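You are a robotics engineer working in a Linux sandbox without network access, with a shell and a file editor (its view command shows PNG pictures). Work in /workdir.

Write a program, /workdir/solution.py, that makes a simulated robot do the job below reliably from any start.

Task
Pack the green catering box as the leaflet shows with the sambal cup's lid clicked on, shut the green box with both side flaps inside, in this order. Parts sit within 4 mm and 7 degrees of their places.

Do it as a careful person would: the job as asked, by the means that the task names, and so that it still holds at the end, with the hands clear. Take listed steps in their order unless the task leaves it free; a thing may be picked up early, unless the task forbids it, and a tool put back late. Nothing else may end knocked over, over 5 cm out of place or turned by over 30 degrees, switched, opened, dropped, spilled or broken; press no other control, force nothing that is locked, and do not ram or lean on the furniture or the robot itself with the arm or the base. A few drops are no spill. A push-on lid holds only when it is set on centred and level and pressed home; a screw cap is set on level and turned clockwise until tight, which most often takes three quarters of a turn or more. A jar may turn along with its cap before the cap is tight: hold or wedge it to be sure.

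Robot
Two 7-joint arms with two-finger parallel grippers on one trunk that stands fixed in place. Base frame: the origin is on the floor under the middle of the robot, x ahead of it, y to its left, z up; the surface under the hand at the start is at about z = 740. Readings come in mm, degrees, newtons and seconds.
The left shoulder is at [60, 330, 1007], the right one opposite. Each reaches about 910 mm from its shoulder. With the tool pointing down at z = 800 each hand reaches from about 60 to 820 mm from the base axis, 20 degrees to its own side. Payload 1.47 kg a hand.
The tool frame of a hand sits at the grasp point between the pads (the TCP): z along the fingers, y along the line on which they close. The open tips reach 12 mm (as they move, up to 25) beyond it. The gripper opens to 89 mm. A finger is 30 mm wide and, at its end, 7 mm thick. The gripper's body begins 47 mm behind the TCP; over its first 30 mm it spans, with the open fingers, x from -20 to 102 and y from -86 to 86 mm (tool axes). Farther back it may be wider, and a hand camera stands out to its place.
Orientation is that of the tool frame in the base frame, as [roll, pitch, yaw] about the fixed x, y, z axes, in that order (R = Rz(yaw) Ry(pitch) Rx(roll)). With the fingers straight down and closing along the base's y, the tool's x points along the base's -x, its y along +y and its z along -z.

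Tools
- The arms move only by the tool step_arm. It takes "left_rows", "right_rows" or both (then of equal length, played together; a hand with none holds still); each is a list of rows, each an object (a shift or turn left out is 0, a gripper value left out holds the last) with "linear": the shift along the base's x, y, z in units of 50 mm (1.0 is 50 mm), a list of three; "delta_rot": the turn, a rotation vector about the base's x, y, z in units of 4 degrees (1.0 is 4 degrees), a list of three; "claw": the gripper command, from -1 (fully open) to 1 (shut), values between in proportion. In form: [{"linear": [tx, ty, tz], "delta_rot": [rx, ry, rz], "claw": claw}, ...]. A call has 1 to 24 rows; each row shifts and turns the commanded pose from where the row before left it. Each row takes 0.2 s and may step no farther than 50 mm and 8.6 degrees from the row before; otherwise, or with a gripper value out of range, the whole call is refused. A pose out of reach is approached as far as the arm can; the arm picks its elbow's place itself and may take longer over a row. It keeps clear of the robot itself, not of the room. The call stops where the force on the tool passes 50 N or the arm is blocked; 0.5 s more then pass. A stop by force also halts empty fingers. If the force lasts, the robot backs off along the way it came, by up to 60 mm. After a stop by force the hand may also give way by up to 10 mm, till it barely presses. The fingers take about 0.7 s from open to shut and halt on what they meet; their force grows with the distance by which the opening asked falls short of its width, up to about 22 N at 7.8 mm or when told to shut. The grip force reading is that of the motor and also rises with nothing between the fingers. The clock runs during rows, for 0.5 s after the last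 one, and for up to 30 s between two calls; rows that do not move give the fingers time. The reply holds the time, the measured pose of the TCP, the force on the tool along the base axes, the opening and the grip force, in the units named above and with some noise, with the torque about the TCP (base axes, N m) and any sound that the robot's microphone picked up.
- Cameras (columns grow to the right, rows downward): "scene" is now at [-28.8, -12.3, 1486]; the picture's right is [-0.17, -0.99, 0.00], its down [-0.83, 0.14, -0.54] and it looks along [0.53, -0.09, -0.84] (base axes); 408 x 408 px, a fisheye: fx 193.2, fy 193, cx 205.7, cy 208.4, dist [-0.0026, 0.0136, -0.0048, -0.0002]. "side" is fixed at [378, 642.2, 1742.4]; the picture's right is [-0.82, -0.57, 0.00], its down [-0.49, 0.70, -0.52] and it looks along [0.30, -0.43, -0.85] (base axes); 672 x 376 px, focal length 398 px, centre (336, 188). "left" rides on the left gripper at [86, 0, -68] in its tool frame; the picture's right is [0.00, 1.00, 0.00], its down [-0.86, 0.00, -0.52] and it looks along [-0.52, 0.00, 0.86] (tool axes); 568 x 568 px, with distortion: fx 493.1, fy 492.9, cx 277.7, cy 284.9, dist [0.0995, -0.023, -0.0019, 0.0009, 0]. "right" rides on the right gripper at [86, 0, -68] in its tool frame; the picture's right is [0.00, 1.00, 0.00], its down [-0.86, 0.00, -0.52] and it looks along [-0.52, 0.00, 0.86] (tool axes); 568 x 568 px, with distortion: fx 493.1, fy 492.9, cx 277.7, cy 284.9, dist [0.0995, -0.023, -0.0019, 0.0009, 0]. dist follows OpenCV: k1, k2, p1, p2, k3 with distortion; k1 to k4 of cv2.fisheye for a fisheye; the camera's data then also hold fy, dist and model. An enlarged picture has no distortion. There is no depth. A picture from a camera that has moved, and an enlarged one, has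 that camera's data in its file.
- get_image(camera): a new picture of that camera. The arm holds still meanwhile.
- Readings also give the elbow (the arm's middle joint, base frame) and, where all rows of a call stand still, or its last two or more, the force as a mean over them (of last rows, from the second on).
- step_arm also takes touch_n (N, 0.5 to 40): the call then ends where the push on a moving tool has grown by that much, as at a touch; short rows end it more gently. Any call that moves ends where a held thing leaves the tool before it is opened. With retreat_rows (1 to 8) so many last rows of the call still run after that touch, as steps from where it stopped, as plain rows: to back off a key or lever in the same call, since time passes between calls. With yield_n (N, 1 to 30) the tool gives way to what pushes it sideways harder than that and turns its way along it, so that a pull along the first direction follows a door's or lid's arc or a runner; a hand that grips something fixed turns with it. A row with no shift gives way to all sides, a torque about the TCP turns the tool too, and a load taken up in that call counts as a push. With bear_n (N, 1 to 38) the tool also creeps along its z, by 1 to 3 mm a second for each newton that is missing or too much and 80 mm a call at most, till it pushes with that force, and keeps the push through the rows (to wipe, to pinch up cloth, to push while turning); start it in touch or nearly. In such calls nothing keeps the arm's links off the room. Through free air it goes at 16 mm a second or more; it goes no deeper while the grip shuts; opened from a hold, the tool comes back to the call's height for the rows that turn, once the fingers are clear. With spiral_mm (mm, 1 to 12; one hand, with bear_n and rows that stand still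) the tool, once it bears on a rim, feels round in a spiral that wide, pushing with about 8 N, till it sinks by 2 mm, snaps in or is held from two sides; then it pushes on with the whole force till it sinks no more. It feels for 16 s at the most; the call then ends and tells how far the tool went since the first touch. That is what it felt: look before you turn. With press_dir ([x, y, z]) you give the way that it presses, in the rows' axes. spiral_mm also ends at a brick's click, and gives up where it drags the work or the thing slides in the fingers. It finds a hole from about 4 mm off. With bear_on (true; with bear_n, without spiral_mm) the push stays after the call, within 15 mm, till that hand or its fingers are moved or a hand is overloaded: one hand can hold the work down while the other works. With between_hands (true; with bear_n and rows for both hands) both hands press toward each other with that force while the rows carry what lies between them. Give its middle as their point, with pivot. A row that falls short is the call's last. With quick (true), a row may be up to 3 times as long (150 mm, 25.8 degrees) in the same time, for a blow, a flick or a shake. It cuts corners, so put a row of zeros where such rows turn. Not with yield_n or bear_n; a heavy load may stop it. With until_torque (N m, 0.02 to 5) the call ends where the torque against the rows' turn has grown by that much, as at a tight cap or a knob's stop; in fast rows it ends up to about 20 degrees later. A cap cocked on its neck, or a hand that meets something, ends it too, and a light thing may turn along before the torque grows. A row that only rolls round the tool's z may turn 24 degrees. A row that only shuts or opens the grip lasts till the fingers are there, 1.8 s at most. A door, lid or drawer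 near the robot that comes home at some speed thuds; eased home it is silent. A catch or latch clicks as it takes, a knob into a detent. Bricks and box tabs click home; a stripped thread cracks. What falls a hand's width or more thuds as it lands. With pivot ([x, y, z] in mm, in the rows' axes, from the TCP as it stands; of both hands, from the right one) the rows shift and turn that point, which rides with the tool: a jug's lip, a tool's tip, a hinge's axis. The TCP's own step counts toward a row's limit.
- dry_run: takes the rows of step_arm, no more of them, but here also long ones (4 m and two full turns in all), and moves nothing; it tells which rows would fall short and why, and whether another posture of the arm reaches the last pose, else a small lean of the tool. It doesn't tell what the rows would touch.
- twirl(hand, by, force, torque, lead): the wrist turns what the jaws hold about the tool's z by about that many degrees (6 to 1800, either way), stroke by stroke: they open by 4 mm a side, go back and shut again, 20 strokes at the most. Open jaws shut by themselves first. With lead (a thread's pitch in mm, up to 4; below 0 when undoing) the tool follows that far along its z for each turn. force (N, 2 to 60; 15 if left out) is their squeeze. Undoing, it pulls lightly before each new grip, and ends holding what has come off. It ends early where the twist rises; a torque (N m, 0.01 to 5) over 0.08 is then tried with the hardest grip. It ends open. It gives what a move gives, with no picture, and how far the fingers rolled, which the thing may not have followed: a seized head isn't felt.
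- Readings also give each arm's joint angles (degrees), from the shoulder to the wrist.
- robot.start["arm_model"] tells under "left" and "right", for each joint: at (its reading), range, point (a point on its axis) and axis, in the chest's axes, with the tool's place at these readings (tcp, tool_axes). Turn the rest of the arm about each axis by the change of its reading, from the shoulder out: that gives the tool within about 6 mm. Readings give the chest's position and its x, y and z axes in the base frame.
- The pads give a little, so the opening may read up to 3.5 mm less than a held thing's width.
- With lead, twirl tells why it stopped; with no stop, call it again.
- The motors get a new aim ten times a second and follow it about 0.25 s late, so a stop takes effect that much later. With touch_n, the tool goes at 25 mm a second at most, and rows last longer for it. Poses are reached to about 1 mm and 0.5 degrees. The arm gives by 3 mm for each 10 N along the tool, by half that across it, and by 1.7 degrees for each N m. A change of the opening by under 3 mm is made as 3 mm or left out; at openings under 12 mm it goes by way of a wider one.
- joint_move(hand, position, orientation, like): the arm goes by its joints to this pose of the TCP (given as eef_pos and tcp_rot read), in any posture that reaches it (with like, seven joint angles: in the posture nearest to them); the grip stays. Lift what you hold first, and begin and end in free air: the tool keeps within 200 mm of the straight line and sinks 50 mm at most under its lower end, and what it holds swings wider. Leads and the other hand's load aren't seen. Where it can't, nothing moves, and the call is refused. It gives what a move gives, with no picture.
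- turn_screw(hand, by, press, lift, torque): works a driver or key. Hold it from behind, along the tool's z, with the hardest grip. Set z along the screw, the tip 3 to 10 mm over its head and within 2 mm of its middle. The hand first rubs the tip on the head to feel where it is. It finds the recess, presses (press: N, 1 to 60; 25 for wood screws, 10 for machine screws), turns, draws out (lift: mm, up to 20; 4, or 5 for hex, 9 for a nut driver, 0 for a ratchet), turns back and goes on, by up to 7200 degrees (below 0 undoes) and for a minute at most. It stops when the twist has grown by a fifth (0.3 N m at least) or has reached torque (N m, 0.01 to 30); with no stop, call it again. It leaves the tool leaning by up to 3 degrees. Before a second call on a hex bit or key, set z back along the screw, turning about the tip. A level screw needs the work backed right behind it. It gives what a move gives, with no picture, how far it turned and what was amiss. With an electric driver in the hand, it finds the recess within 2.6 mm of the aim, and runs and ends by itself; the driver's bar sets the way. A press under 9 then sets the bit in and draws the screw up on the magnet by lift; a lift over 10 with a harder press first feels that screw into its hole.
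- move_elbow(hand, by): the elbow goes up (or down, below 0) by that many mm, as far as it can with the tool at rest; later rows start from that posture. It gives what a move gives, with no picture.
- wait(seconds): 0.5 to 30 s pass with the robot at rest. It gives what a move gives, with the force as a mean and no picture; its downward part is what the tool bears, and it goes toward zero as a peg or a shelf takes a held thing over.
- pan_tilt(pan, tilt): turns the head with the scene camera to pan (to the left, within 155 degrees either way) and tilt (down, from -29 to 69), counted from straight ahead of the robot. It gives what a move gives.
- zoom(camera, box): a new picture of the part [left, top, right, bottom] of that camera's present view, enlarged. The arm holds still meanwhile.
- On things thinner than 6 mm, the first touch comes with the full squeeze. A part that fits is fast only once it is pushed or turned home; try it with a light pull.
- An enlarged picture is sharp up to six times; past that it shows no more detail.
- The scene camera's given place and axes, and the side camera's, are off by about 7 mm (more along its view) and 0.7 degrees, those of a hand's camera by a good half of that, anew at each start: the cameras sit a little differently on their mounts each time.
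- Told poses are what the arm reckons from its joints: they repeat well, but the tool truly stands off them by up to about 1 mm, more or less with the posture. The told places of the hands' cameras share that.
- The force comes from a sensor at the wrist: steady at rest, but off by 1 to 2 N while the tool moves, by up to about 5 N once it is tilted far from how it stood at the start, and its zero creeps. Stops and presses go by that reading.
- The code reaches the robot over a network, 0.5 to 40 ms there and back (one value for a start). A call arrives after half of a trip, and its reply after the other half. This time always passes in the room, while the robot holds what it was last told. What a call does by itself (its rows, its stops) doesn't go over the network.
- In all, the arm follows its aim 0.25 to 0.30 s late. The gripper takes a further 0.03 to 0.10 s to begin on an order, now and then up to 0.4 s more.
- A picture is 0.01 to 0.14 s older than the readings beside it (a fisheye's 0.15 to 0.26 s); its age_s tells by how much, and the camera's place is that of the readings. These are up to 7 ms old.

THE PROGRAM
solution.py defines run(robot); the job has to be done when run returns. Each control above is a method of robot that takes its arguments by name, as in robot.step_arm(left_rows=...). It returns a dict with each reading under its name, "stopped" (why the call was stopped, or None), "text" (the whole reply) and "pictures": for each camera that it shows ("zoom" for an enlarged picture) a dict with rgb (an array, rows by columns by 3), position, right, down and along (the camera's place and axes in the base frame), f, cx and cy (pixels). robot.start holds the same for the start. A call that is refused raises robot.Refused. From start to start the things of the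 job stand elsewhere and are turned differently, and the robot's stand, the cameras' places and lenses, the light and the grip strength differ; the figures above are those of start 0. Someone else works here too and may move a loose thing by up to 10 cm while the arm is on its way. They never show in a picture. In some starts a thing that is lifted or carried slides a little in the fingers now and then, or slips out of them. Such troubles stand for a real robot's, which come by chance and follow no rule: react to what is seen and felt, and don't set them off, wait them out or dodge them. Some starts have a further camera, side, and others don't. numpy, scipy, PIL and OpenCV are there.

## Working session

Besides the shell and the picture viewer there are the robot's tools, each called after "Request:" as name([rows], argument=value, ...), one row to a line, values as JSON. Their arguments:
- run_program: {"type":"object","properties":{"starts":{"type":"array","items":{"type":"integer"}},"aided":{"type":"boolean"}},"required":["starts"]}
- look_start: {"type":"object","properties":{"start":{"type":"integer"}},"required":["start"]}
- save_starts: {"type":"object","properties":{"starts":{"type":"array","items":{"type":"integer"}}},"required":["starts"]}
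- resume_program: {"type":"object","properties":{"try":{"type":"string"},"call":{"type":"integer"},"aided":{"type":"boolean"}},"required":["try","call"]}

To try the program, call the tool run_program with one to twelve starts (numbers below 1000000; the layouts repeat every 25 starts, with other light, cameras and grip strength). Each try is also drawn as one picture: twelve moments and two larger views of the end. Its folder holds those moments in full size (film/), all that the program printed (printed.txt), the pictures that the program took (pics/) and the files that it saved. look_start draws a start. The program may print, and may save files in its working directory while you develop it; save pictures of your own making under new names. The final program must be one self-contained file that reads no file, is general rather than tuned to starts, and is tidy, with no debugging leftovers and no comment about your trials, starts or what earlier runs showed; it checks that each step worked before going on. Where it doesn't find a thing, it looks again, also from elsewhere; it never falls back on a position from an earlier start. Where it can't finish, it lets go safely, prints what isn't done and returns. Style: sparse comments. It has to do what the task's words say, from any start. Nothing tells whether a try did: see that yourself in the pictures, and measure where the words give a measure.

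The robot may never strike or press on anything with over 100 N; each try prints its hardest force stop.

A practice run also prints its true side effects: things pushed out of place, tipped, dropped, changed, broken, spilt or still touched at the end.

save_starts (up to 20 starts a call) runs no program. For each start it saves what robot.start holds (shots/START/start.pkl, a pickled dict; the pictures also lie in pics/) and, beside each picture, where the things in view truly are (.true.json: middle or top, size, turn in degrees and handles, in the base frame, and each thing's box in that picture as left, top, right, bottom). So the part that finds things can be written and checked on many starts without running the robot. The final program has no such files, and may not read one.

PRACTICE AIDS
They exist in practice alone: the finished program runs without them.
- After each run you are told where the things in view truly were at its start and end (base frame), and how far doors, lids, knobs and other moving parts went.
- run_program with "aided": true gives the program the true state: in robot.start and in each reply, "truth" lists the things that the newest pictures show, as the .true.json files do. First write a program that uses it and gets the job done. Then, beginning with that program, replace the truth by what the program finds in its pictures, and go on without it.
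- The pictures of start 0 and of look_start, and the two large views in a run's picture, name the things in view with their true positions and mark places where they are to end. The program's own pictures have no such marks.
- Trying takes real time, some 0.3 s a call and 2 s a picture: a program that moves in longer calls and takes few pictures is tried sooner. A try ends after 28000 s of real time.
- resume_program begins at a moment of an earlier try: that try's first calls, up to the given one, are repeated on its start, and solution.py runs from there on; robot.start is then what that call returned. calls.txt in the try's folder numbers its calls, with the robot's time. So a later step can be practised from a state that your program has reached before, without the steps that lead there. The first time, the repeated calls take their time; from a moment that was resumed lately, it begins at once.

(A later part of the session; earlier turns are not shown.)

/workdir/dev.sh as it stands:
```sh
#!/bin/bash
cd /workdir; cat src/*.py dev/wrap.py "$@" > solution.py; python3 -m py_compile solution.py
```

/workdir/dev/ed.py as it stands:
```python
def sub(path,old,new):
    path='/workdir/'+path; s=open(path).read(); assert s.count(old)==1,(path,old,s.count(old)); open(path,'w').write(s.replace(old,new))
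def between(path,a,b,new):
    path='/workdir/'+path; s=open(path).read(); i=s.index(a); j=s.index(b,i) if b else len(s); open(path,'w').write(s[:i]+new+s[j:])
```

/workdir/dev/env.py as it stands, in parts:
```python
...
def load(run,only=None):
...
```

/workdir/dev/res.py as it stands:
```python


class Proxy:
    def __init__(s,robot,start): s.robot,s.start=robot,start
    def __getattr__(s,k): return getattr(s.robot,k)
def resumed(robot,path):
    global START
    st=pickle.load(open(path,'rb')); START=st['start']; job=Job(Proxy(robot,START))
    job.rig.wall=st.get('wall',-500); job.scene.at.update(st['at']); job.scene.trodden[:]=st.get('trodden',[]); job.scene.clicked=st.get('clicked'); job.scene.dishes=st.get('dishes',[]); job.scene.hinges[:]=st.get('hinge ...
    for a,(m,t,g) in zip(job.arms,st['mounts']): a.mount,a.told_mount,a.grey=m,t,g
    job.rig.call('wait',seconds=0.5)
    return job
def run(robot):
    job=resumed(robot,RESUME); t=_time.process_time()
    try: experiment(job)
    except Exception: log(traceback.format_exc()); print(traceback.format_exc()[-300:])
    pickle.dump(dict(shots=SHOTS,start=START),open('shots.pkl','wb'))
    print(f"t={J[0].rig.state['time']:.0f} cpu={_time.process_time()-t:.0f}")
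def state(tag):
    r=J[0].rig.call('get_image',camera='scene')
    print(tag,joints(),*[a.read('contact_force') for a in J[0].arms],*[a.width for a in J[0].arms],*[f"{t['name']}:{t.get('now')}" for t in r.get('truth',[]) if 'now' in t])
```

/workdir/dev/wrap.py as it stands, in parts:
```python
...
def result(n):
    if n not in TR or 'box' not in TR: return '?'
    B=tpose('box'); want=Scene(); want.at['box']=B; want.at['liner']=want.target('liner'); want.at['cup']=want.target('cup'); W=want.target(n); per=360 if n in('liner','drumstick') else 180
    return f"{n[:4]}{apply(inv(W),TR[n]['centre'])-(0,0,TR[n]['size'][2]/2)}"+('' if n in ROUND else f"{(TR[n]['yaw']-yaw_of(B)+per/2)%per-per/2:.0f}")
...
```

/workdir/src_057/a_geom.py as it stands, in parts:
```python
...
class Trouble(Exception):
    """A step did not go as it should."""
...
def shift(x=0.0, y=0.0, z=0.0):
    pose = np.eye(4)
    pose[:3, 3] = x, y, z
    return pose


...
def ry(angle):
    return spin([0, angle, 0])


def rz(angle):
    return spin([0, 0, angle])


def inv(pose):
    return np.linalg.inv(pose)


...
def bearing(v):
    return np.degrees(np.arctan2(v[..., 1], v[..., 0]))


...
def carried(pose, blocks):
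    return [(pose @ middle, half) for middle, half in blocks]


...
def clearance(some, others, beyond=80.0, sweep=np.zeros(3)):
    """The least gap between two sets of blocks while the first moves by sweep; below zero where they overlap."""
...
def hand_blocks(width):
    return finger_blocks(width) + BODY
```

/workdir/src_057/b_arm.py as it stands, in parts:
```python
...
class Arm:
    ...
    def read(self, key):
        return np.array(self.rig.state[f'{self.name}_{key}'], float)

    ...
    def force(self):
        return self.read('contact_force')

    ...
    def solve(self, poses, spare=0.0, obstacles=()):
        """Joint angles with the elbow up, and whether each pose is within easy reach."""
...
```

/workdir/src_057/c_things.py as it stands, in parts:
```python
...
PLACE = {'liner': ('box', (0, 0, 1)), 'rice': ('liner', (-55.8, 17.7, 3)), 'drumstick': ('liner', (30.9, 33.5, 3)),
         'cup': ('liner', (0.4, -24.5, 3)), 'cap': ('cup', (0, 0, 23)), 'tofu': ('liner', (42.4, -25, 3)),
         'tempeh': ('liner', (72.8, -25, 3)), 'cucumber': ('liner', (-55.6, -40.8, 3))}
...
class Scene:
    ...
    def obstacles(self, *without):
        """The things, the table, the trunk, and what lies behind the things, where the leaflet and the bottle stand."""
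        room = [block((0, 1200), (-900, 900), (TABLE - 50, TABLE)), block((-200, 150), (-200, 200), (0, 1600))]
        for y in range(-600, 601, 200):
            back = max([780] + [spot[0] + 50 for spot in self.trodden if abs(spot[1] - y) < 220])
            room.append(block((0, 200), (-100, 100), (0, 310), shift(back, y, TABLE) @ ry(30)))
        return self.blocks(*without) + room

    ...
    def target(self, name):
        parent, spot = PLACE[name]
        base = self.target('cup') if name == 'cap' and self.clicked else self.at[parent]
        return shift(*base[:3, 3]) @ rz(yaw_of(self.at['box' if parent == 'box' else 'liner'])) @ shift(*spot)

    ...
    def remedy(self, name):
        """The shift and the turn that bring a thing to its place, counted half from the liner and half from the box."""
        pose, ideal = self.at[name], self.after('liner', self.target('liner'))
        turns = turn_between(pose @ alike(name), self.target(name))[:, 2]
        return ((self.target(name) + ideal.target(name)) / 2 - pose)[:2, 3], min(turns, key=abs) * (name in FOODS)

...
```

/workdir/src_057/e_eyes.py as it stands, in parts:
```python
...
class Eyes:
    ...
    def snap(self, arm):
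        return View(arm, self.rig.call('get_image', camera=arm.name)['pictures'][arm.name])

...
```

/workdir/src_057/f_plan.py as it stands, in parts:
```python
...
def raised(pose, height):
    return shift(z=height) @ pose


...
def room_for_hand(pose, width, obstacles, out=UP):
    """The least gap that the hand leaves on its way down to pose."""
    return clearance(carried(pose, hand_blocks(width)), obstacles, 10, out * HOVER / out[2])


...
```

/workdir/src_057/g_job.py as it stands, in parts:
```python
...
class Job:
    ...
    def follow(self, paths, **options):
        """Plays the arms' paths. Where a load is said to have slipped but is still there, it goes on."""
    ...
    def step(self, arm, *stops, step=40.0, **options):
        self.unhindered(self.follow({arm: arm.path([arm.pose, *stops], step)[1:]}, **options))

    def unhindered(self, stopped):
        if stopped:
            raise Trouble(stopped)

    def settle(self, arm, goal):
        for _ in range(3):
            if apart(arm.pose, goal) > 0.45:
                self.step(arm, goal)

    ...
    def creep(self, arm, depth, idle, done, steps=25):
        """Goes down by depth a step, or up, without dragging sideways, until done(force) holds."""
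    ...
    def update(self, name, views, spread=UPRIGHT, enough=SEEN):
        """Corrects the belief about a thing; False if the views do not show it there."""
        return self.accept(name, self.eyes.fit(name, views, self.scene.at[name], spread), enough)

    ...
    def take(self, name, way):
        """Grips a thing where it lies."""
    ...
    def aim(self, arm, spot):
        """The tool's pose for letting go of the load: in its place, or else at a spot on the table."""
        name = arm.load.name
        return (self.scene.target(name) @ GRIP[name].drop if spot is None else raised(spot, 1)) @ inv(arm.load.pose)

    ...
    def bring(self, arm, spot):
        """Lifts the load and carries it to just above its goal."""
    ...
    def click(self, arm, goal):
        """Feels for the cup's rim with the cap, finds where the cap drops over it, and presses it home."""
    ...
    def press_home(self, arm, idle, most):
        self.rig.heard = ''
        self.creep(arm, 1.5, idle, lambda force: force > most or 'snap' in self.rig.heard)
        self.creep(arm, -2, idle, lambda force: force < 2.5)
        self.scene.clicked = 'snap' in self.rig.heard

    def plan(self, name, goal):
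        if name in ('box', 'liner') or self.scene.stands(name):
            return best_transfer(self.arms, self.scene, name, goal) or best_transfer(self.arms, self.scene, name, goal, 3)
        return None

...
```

```bash
cd /workdir; ls runs/057_start69/state* runs/057_start74/state* runs/057_start73/state*; grep -n "RESULT cup" runs/057_start{69,74,73}/log.txt | cut -c1-80; cat > dev/x8.py <<'EOF'

def hook(job,arm,goal,tilt,off,over):
    seat=goal@arm.load.pose
    def pose(frame,x,z,t): return frame@shift(x+20,0,z)@ry(t)@shift(-20)@inv(frame)@goal
    frames=[shift(*seat[:3,3])@rz(bearing(goal[:3,1])+turn) for turn in (90,-90)]
    ob=job.scene.obstacles('cup')
    gaps=[clearance(carried(pose(f,off,2,tilt),hand_blocks(arm.width)),ob,20) for f in frames]; ok=arm.solve([pose(f,off,2,tilt) for f in frames])[1]
    f=frames[int(np.argmax(np.array(gaps)+50*ok))]
    job.step(arm,pose(f,off,14,tilt),pose(f,off,6,tilt),step=10)
    idle=arm.force; n=NC[0]
    if not job.creep(arm,1,idle,lambda force:force>1.2,10): return 'no touch'
    z=arm.pose[2,3]-pose(f,off,0,tilt)[2,3]+0.8
    job.step(arm,pose(f,off,z,tilt))
    job.follow({arm:[pose(f,x,z,tilt) for x in np.linspace(off,-over,5)[1:]]}); F1=arm.force-idle
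    job.follow({arm:[pose(f,-over-k,z,tilt*(1-k)) for k in np.linspace(0,1,6)[1:]]}); F2=arm.force-idle
    dz=arm.pose[2,3]-goal[2,3]
    return f'gaps {np.array(gaps)} {ok} z {z:.1f} F {F1} {F2} dz {dz:.1f} '+('IN' if F2[2]<1.5 else 'OUT')
def experiment(job):
    WALL[0]=900
    goal=job.scene.target('cap'); way=job.plan('cap',goal); arm=way.arm
    job.take('cap',way); rng=np.random.default_rng(1)
    for k,(tilt,off,over) in enumerate(TRIALS):
        job.bring(arm,None)
        goal=job.aim(arm,None); c0=np.array(TR['cup']['centre']); a=rng.uniform(0,360); e=rz(a)[:3,0]*ERR
        r=hook(job,arm,shift(*e)@goal,tilt,off,over)
        if r.endswith('IN'): job.step(arm,shift(*(job.scene.at['liner']@shift(*PLACE['cup'][1])-job.scene.at['cup'])[:2,3],arm.pose[2,3]-goal[2,3])@goal); r+=f' back F {arm.force}'
        job.step(arm,raised(arm.pose,25),step=10); job.eyes.snap(arm)
        job.scene.at['cup']=job.scene.target('cup') if 'IN' in r else job.scene.at['cup']
        print(tilt,off,over,'e',e[:2],r,'cup',np.array(TR['cup']['centre'])-c0,result('cup'),'t',TR['cap']['tilt'],TR['cup']['tilt'],flush=True)
        job.step(arm,raised(arm.pose,25))
        if 'IN' not in r: job.scene.at['cup']=shift(*(np.array(TR['cup']['centre'])-c0))@job.scene.at['cup']
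EOF
grep -n "^def clearance" -A22 src/a_geom.py
```

```text
runs/057_start69/state_145.pkl
runs/057_start69/state_203.pkl
runs/057_start69/state_238.pkl
runs/057_start69/state_502.pkl
runs/057_start69/state_578.pkl
runs/057_start69/state_629.pkl
runs/057_start69/state_93.pkl
runs/057_start69/state_987.pkl
runs/057_start73/state_112.pkl
runs/057_start73/state_153.pkl
runs/057_start73/state_208.pkl
runs/057_start73/state_245.pkl
runs/057_start73/state_366.pkl
runs/057_start73/state_426.pkl
runs/057_start73/state_481.pkl
runs/057_start73/state_561.pkl
runs/057_start74/state_131.pkl
runs/057_start74/state_170.pkl
runs/057_start74/state_201.pkl
runs/057_start74/state_524.pkl
runs/057_start74/state_601.pkl
runs/057_start74/state_693.pkl
runs/057_start74/state_762.pkl
runs/057_start74/state_91.pkl
runs/057_start69/log.txt:184:[238 358]   RESULT cup[-0.4 -2.5 -1.5] believed [0.
runs/057_start74/log.txt:167:[201 294]   RESULT cup[ 0.6 -1.5 -1.5] believed [1.
runs/057_start73/log.txt:194:[245 369]   RESULT cup[ 0.6  1.5 -1.5] believed [1.
121:def clearance(some, others, beyond=80.0, sweep=np.zeros(3)):
122-    """The least gap between two sets of blocks while the first moves by sweep; below zero where they overlap."""
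123-    if not some or not others:
124-        return beyond
125-    (a, half_a), (b, half_b) = stacked(some), stacked(others)
126-    offset = a[:, None, :3, 3] + sweep / 2 - b[:, :3, 3]
127-    i, j = np.nonzero(distances(a[:, :3, 3] + sweep / 2, others) - norm(half_a)[:, None] - norm(sweep) / 2 < beyond)
128-    if not len(i):
129-        return beyond
130-    a, b = a[i, :3, :3].transpose(0, 2, 1), b[j, :3, :3].transpose(0, 2, 1)
131-    axes = [a, b, np.cross(a[:, :, None], b[:, None]).reshape(-1, 9, 3)]
132-    axes = np.concatenate(axes + [np.cross(np.hstack([a, b]), sweep)] if sweep.any() else axes, 1)
133-    spans = np.concatenate([a * half_a[i, :, None], b * half_b[j, :, None], offset[i, j, None]], 1)
134-    reach = np.abs(unit(axes) @ spans.transpose(0, 2, 1))
135-    gap = reach[..., 6] - reach[..., :6].sum(-1) - np.abs(unit(axes) @ sweep) / 2
136-    return min(beyond, np.where(norm(axes) > 1e-3, gap, -1e3).max(1).min())
137-
138-
139-def hidden(blocks, points, eye):
140-    """Which points are covered by the blocks, seen from eye."""
141-    if not blocks:
142-        return np.zeros(len(points), bool)
143-    middles, half = stacked(blocks)
```

```bash
cd /workdir; cat > dev/cfg.py <<'EOF'
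RESUME='/workdir/runs/057_start74/state_201.pkl'
ERR=1.5
TRIALS=[(10,4.5,1.5)]*12
EOF
./dev.sh dev/res.py dev/x8.py dev/cfg.py
```

```text
(no output)
```

Request:
resume_program(try="057_start74", call=201, aided=true)

```text
start 74: the program ran to its end; ended at 575 s after 243 calls; force stops 0; side effects: meal cup lid is still touched; picture: runs/058_start74/film.png
truly, at the start (base frame, mm): green catering box middle [500.0, 121.0, 769.0], turned -163.0 degrees; divided liner middle [553.0, 426.0, 753.0], turned -94.0 degrees; paper rice parcel middle [740.0, 405.0, 764.0], turned -98.0 degrees; baby cucumber middle [680.0, -134.0, 756.0], turned -28.0 degrees; fried drumstick middle [724.0, 296.0, 760.0], turned -90.0 degrees; sambal cup middle [644.0, -19.0, 755.0], turned -107.0 degrees; fried tofu middle [661.0, -195.0, 758.0], turned -113.0 degrees; fried tempeh middle [642.0, -256.0, 760.0], turned -104.0 degrees; sambal cup lid middle [798.0, -307.0, 745.0], turned -151.0 degrees; lid side flap middle [408.0, 4.0, 856.0], turned to -0.0 degrees (shut 101.0, open 0.0); box lid middle [525.0, 38.0, 865.0], turned to -8.1 degrees (shut 97.0, open 0.0); lid side flap middle [642.0, 76.0, 856.0], turned to -0.0 degrees (shut 101.0, open 0.0); shallow steel dish middle [661.0, -195.0, 746.0], turned -108.0 degrees; shallow steel dish middle [730.0, 341.0, 746.0], turned -98.0 degrees
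truly, at the end (base frame, mm): green catering box middle [402.0, -3.0, 769.0], turned -90.0 degrees; divided liner middle [401.0, -9.0, 754.0], turned -89.0 degrees; paper rice parcel middle [418.0, 48.0, 763.0], turned 91.0 degrees; baby cucumber middle [680.0, -134.0, 756.0], turned -28.0 degrees; fried drumstick middle [435.0, -39.0, 760.0], turned -88.0 degrees; sambal cup middle [375.0, -11.0, 759.0], turned -137.0 degrees; fried tofu middle [661.0, -195.0, 758.0], turned -113.0 degrees; fried tempeh middle [642.0, -256.0, 760.0], turned -104.0 degrees; sambal cup lid middle [375.0, -11.0, 775.0], turned -57.0 degrees; box lid middle [492.0, -3.0, 864.0], turned to -10.9 degrees (shut 97.0, open 0.0); lid side flap middle [490.0, -126.0, 855.0], turned to -0.1 degrees (shut 101.0, open 0.0); lid side flap middle [489.0, 120.0, 855.0], turned to -0.1 degrees (shut 101.0, open 0.0); shallow steel dish middle [661.0, -195.0, 746.0], turned -108.0 degrees
truly, parts that move: lid side flap turns from 101 (shut) to 0 (open) degrees: -0 at the start, -0 to -0 on the way, -0 at the end; box lid turns from 97 (shut) to 0 (open) degrees: -8.1 at the start, -10.9 to -8.1 on the way, -10.9 at the end; lid side flap turns from 101 (shut) to 0 (open) degrees: -0 at the start, -0 to -0 on the way, -0 at the end; lid side flap turns from 101 (shut) to 0 (open) degrees: -0 at the start, -0 to -0 on the way, -0 at the end; lid side flap turns from 101 (shut) to 0 (open) degrees: -0 at the start, -0 to -0 on the way, -0 at the end; lid side flap turns from 101 (shut) to 0 (open) degrees: -0 at the start, -0 to -0 on the way, -0 at the end; lid side flap turns from 101 (shut) to 0 (open) degrees: -0 at the start, -0 to -0 on the way, -0 at the end; lid side flap turns from 101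 (shut) to 0 (open) degrees: -0 at the start, -0 to -0 on the way, -0 at the end
10 4.5 1.5 e [-1.5 -0.1] gaps [4.1 3.8] [ True  True] z 1.8 F [-0.2  0.1  0.1] [-0.4 -0.1  0.1] dz 2.0 IN back F [-0.4 -0.2 -0.1] cup [-1. -2.  0.] cup[ 2.6 -2.5 -1.5] t 0 0
10 4.5 1.5 e [ 1.4 -0.5] gaps [6.4 6. ] [ True  True] z 3.3 F [ 0.1 -0.1  0. ] [-0.3 -0.1 -0.2] dz 3.1 IN back F [-0.4  0.  -0.2] cup [0. 0. 0.] cup[ 2.6 -2.5 -1.5] t 0 0
10 4.5 1.5 e [0.9 1.2] gaps [5.3 5. ] [ True  True] z 2.5 F [ 0.1  0.1 -0.3] [-0.3 -0.2 -0.3] dz 3.2 IN back F [-0.3  0.  -0.1] cup [ 0. -1.  0.] cup[ 3.6 -2.5 -1.5] t 0 0
10 4.5 1.5 e [ 1.4 -0.5] gaps [5.7 5.5] [ True  True] z 1.4 F [ 0.   0.  -0.1] [-0.3  0.5 -0.3] dz 1.5 IN back F [-0.4 -0.1 -0.3] cup [1. 1. 0.] cup[ 2.6 -1.5 -1.5] t 1 0
10 4.5 1.5 e [-0.6  1.4] gaps [4.2 3.9] [ True  True] z 2.3 F [ 0.2  0.4 -0.1] [-0.4  0.3  4.5] dz 5.5 OUT cup [-1. -5.  0.] cup[ 7.6 -2.5 -1.5] t 5 0
10 4.5 1.5 e [-1.3  0.7] gaps [3.3 3. ] [ True  True] z 2.1 F [0.3 1.3 0.1] [-0.4  0.8  0.1] dz 1.5 IN back F [-0.6 -0.3 -0.1] cup [0. 4. 0.] cup[ 1.6 -2.5 -1.5] t 0 0
10 4.5 1.5 e [ 0.7 -1.3] gaps [5.2 5. ] [ True  True] z 1.6 F [-0.1  0.2  0. ] [-0.4 -0.1 -0.1] dz 1.7 IN back F [-0.5 -0.3 -0.3] cup [ 1. -2.  0.] cup[ 3.6 -1.5 -1.5] t 0 0
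10 4.5 1.5 e [-1.3  0.8] gaps [3.6 3.3] [ True  True] z 1.9 F [-0.1  0.   0.1] [-0.5 -0.4  2. ] dz 2.5 OUT cup [-2. -4.  0.] cup[ 7.6 -3.5 -1.5] t 6 0
10 4.5 1.5 e [-1.4 -0.5] gaps [1.9 1.6] [ True  True] z 2.0 F [0.2 0.5 0.1] [-0.3  0.1 -0.1] dz 2.1 IN back F [-1.  -0.8 -0.4] cup [1. 4. 0.] cup[ 3.6 -2.5 -1.5] t 2 0
10 4.5 1.5 e [1.5 0.3] gaps [3.7 3.4] [ True  True] z 1.8 F [-0.2 -0.2 -0.1] [-0.4 -0.3 -0.2] dz 2.5 IN back F [-0.8 -0.7 -0.3] cup [ 1. -4.  0.] cup[ 7.6 -1.5 -1.5] t 2 0
rows, **options)['stopped']
              ~~~~~~~~~^^^^^^^^^^^^^^^^^^^^^^^^^^^^^^^
  File "solution.py", line 2044, in call
    if _time.time()-BEGAN>WALL[0]: raise RuntimeError('wall time is up')
                                   ^^^^^^^^^^^^^^^^^^^^^^^^^^^^^^^^^^^^^
RuntimeError: wall time is up

t=575 cpu=6
```

```bash
cd /workdir; python3 - <<'EOF'
exec(open('dev/ed.py').read())
sub('dev/x8.py',"    idle=arm.force; n=NC[0]\n","""    idle=arm.force; n=NC[0]; T=[]; R=f[:3,:3]
    def tr():
        job.eyes.snap(arm); c=np.array(TR['cup']['centre']); T.append(f"cup{((c-C0[0])@R)[:2].round().astype(int)}t{TR['cup']['tilt']} rel{((np.array(TR['cap']['centre'])-c)@R).round().astype(int)}t{TR['cap']['tilt']}")
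""")
sub('dev/x8.py',"    z=arm.pose[2,3]-pose","    tr(); z=arm.pose[2,3]-pose")
sub('dev/x8.py',"F1=arm.force-idle","F1=arm.force-idle; tr()")
sub('dev/x8.py',"F2=arm.force-idle","F2=arm.force-idle; tr()")
sub('dev/x8.py',"return f'gaps {np.array(gaps)} {ok} z {z:.1f} F {F1} {F2} dz {dz:.1f} '+","return f'z {z:.1f} F {F1[2]:.1f} {F2[2]:.1f} {T} '+")
sub('dev/x8.py',"a=rng.uniform(0,360);","C0[0]=c0; a=ANG[k];")
sub('dev/x8.py',"; r+=f' back F {arm.force}'","")
sub('dev/x8.py',"def experiment(job):\n    WALL[0]=900","C0=[0]\ndef experiment(job):\n    WALL[0]=1200")
sub('dev/x8.py',"r,'cup',np.array(TR['cup']['centre'])-c0,result('cup'),'t',TR['cap']['tilt'],TR['cup']['tilt'],","r,result('cup'),")
EOF
cat > dev/cfg.py <<'EOF'
RESUME='/workdir/runs/057_start74/state_201.pkl'
ERR=1.5
ANG=[113,150,90,180,0,270,113,150,90,180]
TRIALS=[(10,4.5,1.5)]*6+[(13,4.5,1.5)]*4
EOF
./dev.sh dev/res.py dev/x8.py dev/cfg.py
```

```text
(no output)
```

Request:
resume_program(try="057_start74", call=201, aided=true)

```text
start 74: the program ran to its end; ended at 554 s after 255 calls; force stops 0; side effects: meal cup lid is still touched; picture: runs/059_start74/film.png
truly, at the start (base frame, mm): green catering box middle [500.0, 121.0, 769.0], turned -163.0 degrees; divided liner middle [553.0, 426.0, 753.0], turned -94.0 degrees; paper rice parcel middle [740.0, 405.0, 764.0], turned -98.0 degrees; baby cucumber middle [680.0, -134.0, 756.0], turned -28.0 degrees; fried drumstick middle [724.0, 296.0, 760.0], turned -90.0 degrees; sambal cup middle [644.0, -19.0, 755.0], turned -107.0 degrees; fried tofu middle [661.0, -195.0, 758.0], turned -113.0 degrees; fried tempeh middle [642.0, -256.0, 760.0], turned -104.0 degrees; sambal cup lid middle [798.0, -307.0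, 745.0], turned -151.0 degrees; lid side flap middle [408.0, 4.0, 856.0], turned to -0.0 degrees (shut 101.0, open 0.0); box lid middle [525.0, 38.0, 865.0], turned to -8.1 degrees (shut 97.0, open 0.0); lid side flap middle [642.0, 76.0, 856.0], turned to -0.0 degrees (shut 101.0, open 0.0); shallow steel dish middle [661.0, -195.0, 746.0], turned -108.0 degrees; shallow steel dish middle [730.0, 341.0, 746.0], turned -98.0 degrees
truly, at the end (base frame, mm): green catering box middle [402.0, -2.0, 769.0], turned -90.0 degrees; divided liner middle [400.0, -6.0, 754.0], turned -90.0 degrees; paper rice parcel middle [418.0, 52.0, 763.0], turned 91.0 degrees; baby cucumber middle [680.0, -134.0, 756.0], turned -28.0 degrees; fried drumstick middle [434.0, -36.0, 760.0], turned -89.0 degrees; sambal cup middle [374.0, -12.0, 758.0], turned -141.0 degrees; fried tofu middle [661.0, -195.0, 758.0], turned -113.0 degrees; fried tempeh middle [642.0, -256.0, 760.0], turned -104.0 degrees; sambal cup lid middle [374.0, -12.0, 822.0], turned -60.0 degrees; box lid middle [491.0, -2.0, 864.0], turned to -10.8 degrees (shut 97.0, open 0.0); lid side flap middle [489.0, -125.0, 855.0], turned to -0.1 degrees (shut 101.0, open 0.0); lid side flap middle [489.0, 121.0, 855.0], turned to -0.1 degrees (shut 101.0, open 0.0); shallow steel dish middle [661.0, -195.0, 746.0], turned -108.0 degrees
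truly, parts that move: lid side flap turns from 101 (shut) to 0 (open) degrees: -0 at the start, -0 to -0 on the way, -0 at the end; box lid turns from 97 (shut) to 0 (open) degrees: -8.1 at the start, -10.8 to -8.1 on the way, -10.8 at the end; lid side flap turns from 101 (shut) to 0 (open) degrees: -0 at the start, -0 to -0 on the way, -0 at the end; lid side flap turns from 101 (shut) to 0 (open) degrees: -0 at the start, -0 to -0 on the way, -0 at the end; lid side flap turns from 101 (shut) to 0 (open) degrees: -0 at the start, -0.1 to -0 on the way, -0.1 at the end; lid side flap turns from 101 (shut) to 0 (open) degrees: -0 at the start, -0 to -0 on the way, -0 at the end; lid side flap turns from 101 (shut) to 0 (open) degrees: -0 at the start, -0.1 to -0 on the way, -0.1 at the end; lid side flap turns from 101 (shut) to 0 (open) degrees: -0 at the start, -0.1 to -0 on the way, -0.1 at the end
10 4.5 1.5 e [-0.6  1.4] z 2.1 F 0.0 0.1 ['cup[0 0]t0 rel[ 5  0 19]t10', 'cup[-1  1]t0 rel[ 0 -1 19]t10', 'cup[-3  0]t0 rel[ 0  0 16]t0'] IN cup[ 2.6 -2.5 -1.5]
10 4.5 1.5 e [-1.3  0.7] z 2.5 F 0.1 -0.1 ['cup[0 0]t0 rel[ 5  1 19]t9', 'cup[-1  0]t0 rel[ 0  0 20]t10', 'cup[-3  1]t0 rel[-1  0 16]t1'] IN cup[ 2.6 -2.5 -1.5]
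10 4.5 1.5 e [0.  1.5] z 1.9 F 0.1 -0.1 ['cup[ 0 -1]t0 rel[ 6  0 18]t10', 'cup[-4  0]t0 rel[ 4  0 19]t10', 'cup[-3 -1]t0 rel[ 0  0 16]t0'] IN cup[ 2.6 -2.5 -1.5]
10 4.5 1.5 e [-1.5  0. ] z 1.7 F -0.1 -0.1 ['cup[0 1]t0 rel[ 4  0 18]t10', 'cup[-3  1]t0 rel[ 2  0 19]t10', 'cup[-4  1]t0 rel[ 0  0 15]t0'] IN cup[ 2.6 -1.5 -1.5]
10 4.5 1.5 e [1.5 0. ] z 1.8 F -0.1 0.0 ['cup[ 0 -2]t0 rel[ 3  0 18]t9', 'cup[-2 -2]t0 rel[ 0  0 19]t10', 'cup[-4 -1]t0 rel[ 0  0 16]t1'] IN cup[ 2.6 -2.5 -1.5]
10 4.5 1.5 e [-0.  -1.5] z 1.3 F -0.2 0.2 ['cup[0 0]t0 rel[ 3  0 18]t10', 'cup[-4  0]t0 rel[ 0  0 18]t10', 'cup[-5 -1]t1 rel[ 0  0 14]t1'] IN cup[ 2.6 -2.5 -1.5]
13 4.5 1.5 e [-0.6  1.4] z 0.7 F 0.3 2.5 ['cup[0 0]t0 rel[ 5  0 18]t13', 'cup[0 0]t0 rel[ 0  0 19]t12', 'cup[-3  0]t0 rel[ 0  0 15]t0'] OUT cup[ 5.6 -2.5 -1.5]
13 4.5 1.5 e [-1.3  0.7] z 0.4 F 0.1 1.9 ['cup[-1  2]t0 rel[ 5  0 18]t13', 'cup[-2  1]t0 rel[ 1  0 18]t12', 'cup[-3  1]t0 rel[-1  0 15]t1'] OUT cup[ 7.6 -3.5 -1.5]
13 4.5 1.5 e [0.  1.5] z 0.6 F 0.4 0.7 ['cup[0 0]t0 rel[ 6  0 18]t13', 'cup[-1  0]t0 rel[ 1  0 18]t12', 'cup[-2 -1]t1 rel[-1  0 14]t1'] IN cup[ 4.6 -1.5 -1.5]
13 4.5 1.5 e [-1.5  0. ] z 0.2 F 0.1 2.1 ['cup[0 2]t0 rel[ 5  0 18]t13', 'cup[-3  1]t0 rel[ 2  0 18]t12', 'cup[-4  2]t0 rel[ 0  0 15]t1'] OUT cup[ 9.6 -3.5 -1.5]
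t=554 cpu=6
```

```bash
cd /workdir; python3 - <<'EOF'
exec(open('dev/ed.py').read())
between('src/g_job.py',"    def click(self, arm, goal):","    def press_home(",'''    def click(self, arm, goal):
        """Hooks the tilted cap over the cup's rim, draws the cup in under it, levels it and presses it home."""
        def held(frame, x, z, tilt=12):
            return frame @ shift(x + 20, 0, z) @ ry(tilt) @ shift(-20) @ inv(frame) @ goal

        def merit(frame):
            gap = room_for_hand(held(frame, 4.5, 1), arm.width, self.scene.obstacles('cup'))
            return 3 * min(gap, 2) + 50 * arm.solve(held(frame, 4.5, 1))[1][0] - frame[:2, 0] @ offset

        offset, seat = self.scene.remedy('cup')[0], shift(*(goal @ arm.load.pose)[:3, 3])
        frame = max((seat @ rz(bearing(goal[:3, 1]) + turn) for turn in (90, -90)), key=merit)
        self.step(arm, held(frame, 4.5, 14), held(frame, 4.5, 6), step=10)
        idle = arm.force
        if not self.creep(arm, 1, idle, lambda force: force > 1.2, 12):
            raise Trouble('the cap does not meet the cup')
        z = arm.pose[2, 3] - held(frame, 4.5, 0)[2, 3] + 1.5
        self.step(arm, held(frame, 4.5, z))
        self.unhindered(self.follow({arm: [held(frame, x, z) for x in np.linspace(4.5, -1, 5)[1:]]
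                                     + [held(frame, -1 - k / 2, z - k / 2, 12 - 12 * k) for k in np.linspace(0, 1, 6)]}))
        if arm.force[2] - idle[2] > 1.5:
            raise Trouble('the cap does not go over the rim')
        self.settle(arm, shift(*offset, z - 0.5) @ goal)
        self.press_home(arm, idle, 19)

''')
EOF
cat > dev/x8.py <<'EOF'

def experiment(job):
    WALL[0]=1300
    goal=job.scene.target('cap'); way=job.plan('cap',goal); arm=way.arm
    job.take('cap',way); rng=np.random.default_rng(2); real=job.press_home
    def rel(): job.eyes.snap(arm); return f"rel {np.array(TR['cap']['centre'])-TR['cup']['centre']} t{TR['cap']['tilt']} {TR['cup']['tilt']} F {arm.force} {result('cup')} {result('liner')}"
    job.press_home=lambda *a:None
    for k in range(N):
        if k==N-1: job.press_home=real
        job.bring(arm,None); goal=job.aim(arm,None); e=rz(k*137)[:3,0]*ERR*(k<N-1); off=job.scene.remedy('cup')[0]
        try: job.click(arm,shift(*e)@goal); r='IN'
        except Trouble as t: r=str(t)
        print(k,e[:2],'off',off,r,rel(),job.scene.clicked,flush=True)
        if k<N-1: job.step(arm,raised(arm.pose,25),raised(arm.pose,50),step=10); job.update('cup',[job.eyes.snap(arm)])
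EOF
cat > dev/cfg.py <<'EOF'
RESUME='/workdir/runs/057_start69/state_238.pkl'
ERR=1.5
N=14
EOF
./dev.sh dev/res.py dev/x8.py dev/cfg.py
```

```text
(no output)
```

Request:
resume_program(try="057_start69", call=238, aided=true)

```text
start 69: the program ran to its end; ended at 704 s after 291 calls; force stops 0; side effects: meal cup lid is still touched; picture: runs/060_start69/film.png
truly, at the start (base frame, mm): green catering box middle [477.0, 37.0, 769.0], turned 48.0 degrees; divided liner middle [442.0, 410.0, 753.0], turned 127.0 degrees; paper rice parcel middle [721.0, 366.0, 764.0], turned -83.0 degrees; baby cucumber middle [780.0, -22.0, 756.0], turned -3.0 degrees; fried drumstick middle [734.0, 257.0, 760.0], turned -75.0 degrees; sambal cup middle [724.0, 127.0, 755.0], turned -161.0 degrees; fried tofu middle [788.0, -86.0, 758.0], turned -88.0 degrees; fried tempeh middle [796.0, -149.0, 760.0], turned -79.0 degrees; sambal cup lid middle [488.0, -196.0, 745.0], turned -22.0 degrees; lid side flap middle [497.0, 185.0, 856.0], turned to -0.0 degrees (shut 101.0, open 0.0); box lid middle [413.0, 95.0, 865.0], turned to -8.1 degrees (shut 97.0, open 0.0); lid side flap middle [333.0, 2.0, 856.0], turned to -0.0 degrees (shut 101.0, open 0.0)
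truly, at the end (base frame, mm): green catering box middle [431.0, 37.0, 769.0], turned -90.0 degrees; divided liner middle [429.0, 40.0, 754.0], turned -90.0 degrees; paper rice parcel middle [447.0, 96.0, 763.0], turned 89.0 degrees; baby cucumber middle [780.0, -22.0, 756.0], turned -3.0 degrees; fried drumstick middle [463.0, 9.0, 760.0], turned -90.0 degrees; sambal cup middle [402.0, 40.0, 759.0], turned 84.0 degrees; fried tofu middle [788.0, -86.0, 758.0], turned -88.0 degrees; fried tempeh middle [796.0, -149.0, 760.0], turned -79.0 degrees; sambal cup lid middle [402.0, 40.0, 772.0], turned -24.0 degrees; box lid middle [524.0, 37.0, 863.0], turned to -13.5 degrees (shut 97.0, open 0.0); lid side flap middle [521.0, 160.0, 854.0], turned to -0.1 degrees (shut 101.0, open 0.0); lid side flap middle [520.0, -86.0, 854.0], turned to -0.1 degrees (shut 101.0, open 0.0); shallow steel dish middle [788.0, -86.0, 746.0], turned -83.0 degrees; shallow steel dish middle [729.0, 301.0, 746.0], turned -83.0 degrees
truly, parts that move: lid side flap turns from 101 (shut) to 0 (open) degrees: -0 at the start, -0 to -0 on the way, -0 at the end; box lid turns from 97 (shut) to 0 (open) degrees: -8.1 at the start, -13.5 to -8.1 on the way, -13.5 at the end; lid side flap turns from 101 (shut) to 0 (open) degrees: -0 at the start, -0 to -0 on the way, -0 at the end; lid side flap turns from 101 (shut) to 0 (open) degrees: -0 at the start, -0 to -0 on the way, -0 at the end; lid side flap turns from 101 (shut) to 0 (open) degrees: -0 at the start, -0 to -0 on the way, -0 at the end; lid side flap turns from 101 (shut) to 0 (open) degrees: -0 at the start, -0 to -0 on the way, -0 at the end; lid side flap turns from 101 (shut) to 0 (open) degrees: -0 at the start, -0 to -0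 on the way, -0 at the end; lid side flap turns from 101 (shut) to 0 (open) degrees: -0 at the start, -0 to -0 on the way, -0 at the end
0 [1.5 0. ] off [ 0.8 -0.5] IN rel [ 0.  0. 15.] t0 0 F [0.2 0.3 0.4] cup[-1.4 -2.5 -1.5] line[-0.  -3.  -0.5]0 False
1 [-1.1  1. ] off [ 0.4 -1.3] IN rel [ 0.  0. 18.] t3 0 F [0.4 0.2 0.1] cup[-1.4 -3.5 -1.5] line[ 0.  -2.  -0.5]0 False
2 [ 0.1 -1.5] off [ 2.8 -2.4] IN rel [ 1.  0. 16.] t0 0 F [0.1 0.3 0. ] cup[ 0.6 -3.5 -1.5] line[ 0.  -2.  -0.5]0 False
3 [0.9 1.2] off [ 1.9 -0.3] IN rel [ 0. -1. 18.] t1 0 F [-0.1  0.2  0. ] cup[-2.4 -3.5 -1.5] line[-0.  -3.  -0.5]0 False
4 [-1.5 -0.2] off [ 1.2 -2.8] IN rel [ 1.  0. 15.] t0 0 F [-0.1  0.3  0.1] cup[-0.4 -4.5 -1.5] line[ 0.  -2.  -0.5]0 False
5 [ 1.2 -0.9] off [ 3.  -0.9] IN rel [-1.  0. 16.] t1 0 F [0.2 0.2 0.1] cup[-0.4 -1.5 -1.5] line[ 0.  -2.  -0.5]0 False
6 [-0.3  1.5] off [ 0.9 -0.4] the cap does not go over the rim rel [-1. -1. 19.] t1 2 F [ 0.  -0.1  3.6] cup[-5.4 -1.5 -0.5] line[-0.  -3.  -1.5]0 False
7 [-0.8 -1.3] off [-0.3 -5.2] the cap does not go over the rim rel [-2.  0. 18.] t3 1 F [ 0.  -1.1  6.4] cup[-5.4  0.5 -0.5] line[-1.  -1.  -1.5]0 False
8 [1.4 0.4] off [-0.6 -5. ] IN rel [ 1.  1. 15.] t0 0 F [0.1 0.5 0.3] cup[-1.4 -1.5 -1.5] line[-2.  -2.  -0.5]0 False
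9 [-1.3  0.7] off [-0.4  0.3] the cap does not go over the rim rel [-2. -1. 18.] t3 1 F [ 0.3 -0.1  3.5] cup[-6.4 -0.5 -0.5] line[-3.  -2.  -1.5]0 False
10 [ 0.5 -1.4] off [-0.1 -4. ] IN rel [ 0. -1. 15.] t0 0 F [0.4 0.2 0. ] cup[-3.4 -2.5 -1.5] line[-3.  -2.  -0.5]0 False
11 [0.6 1.4] off [ 1.1 -0.3] IN rel [ 0.  0. 16.] t0 0 F [0.3 0.3 0.2] cup[-5.4 -2.5 -1.5] line[-3.  -2.  -0.5]0 False
12 [-1.4 -0.6] off [ 1.1 -3.2] IN rel [ 0.  0. 16.] t1 0 F [0.4 0.7 0.3] cup[-3.4 -4.5 -1.5] line[-3.  -2.  -0.5]0 False
13 [ 0. -0.] off [ 2.8 -0.5] IN rel [ 0.  0. 13.] t1 1 F [0.5 0.2 0.8] cup[-3.4 -4.5 -0.5] line[-3.  -2.  -0.5]0 True
t=704 cpu=8
```

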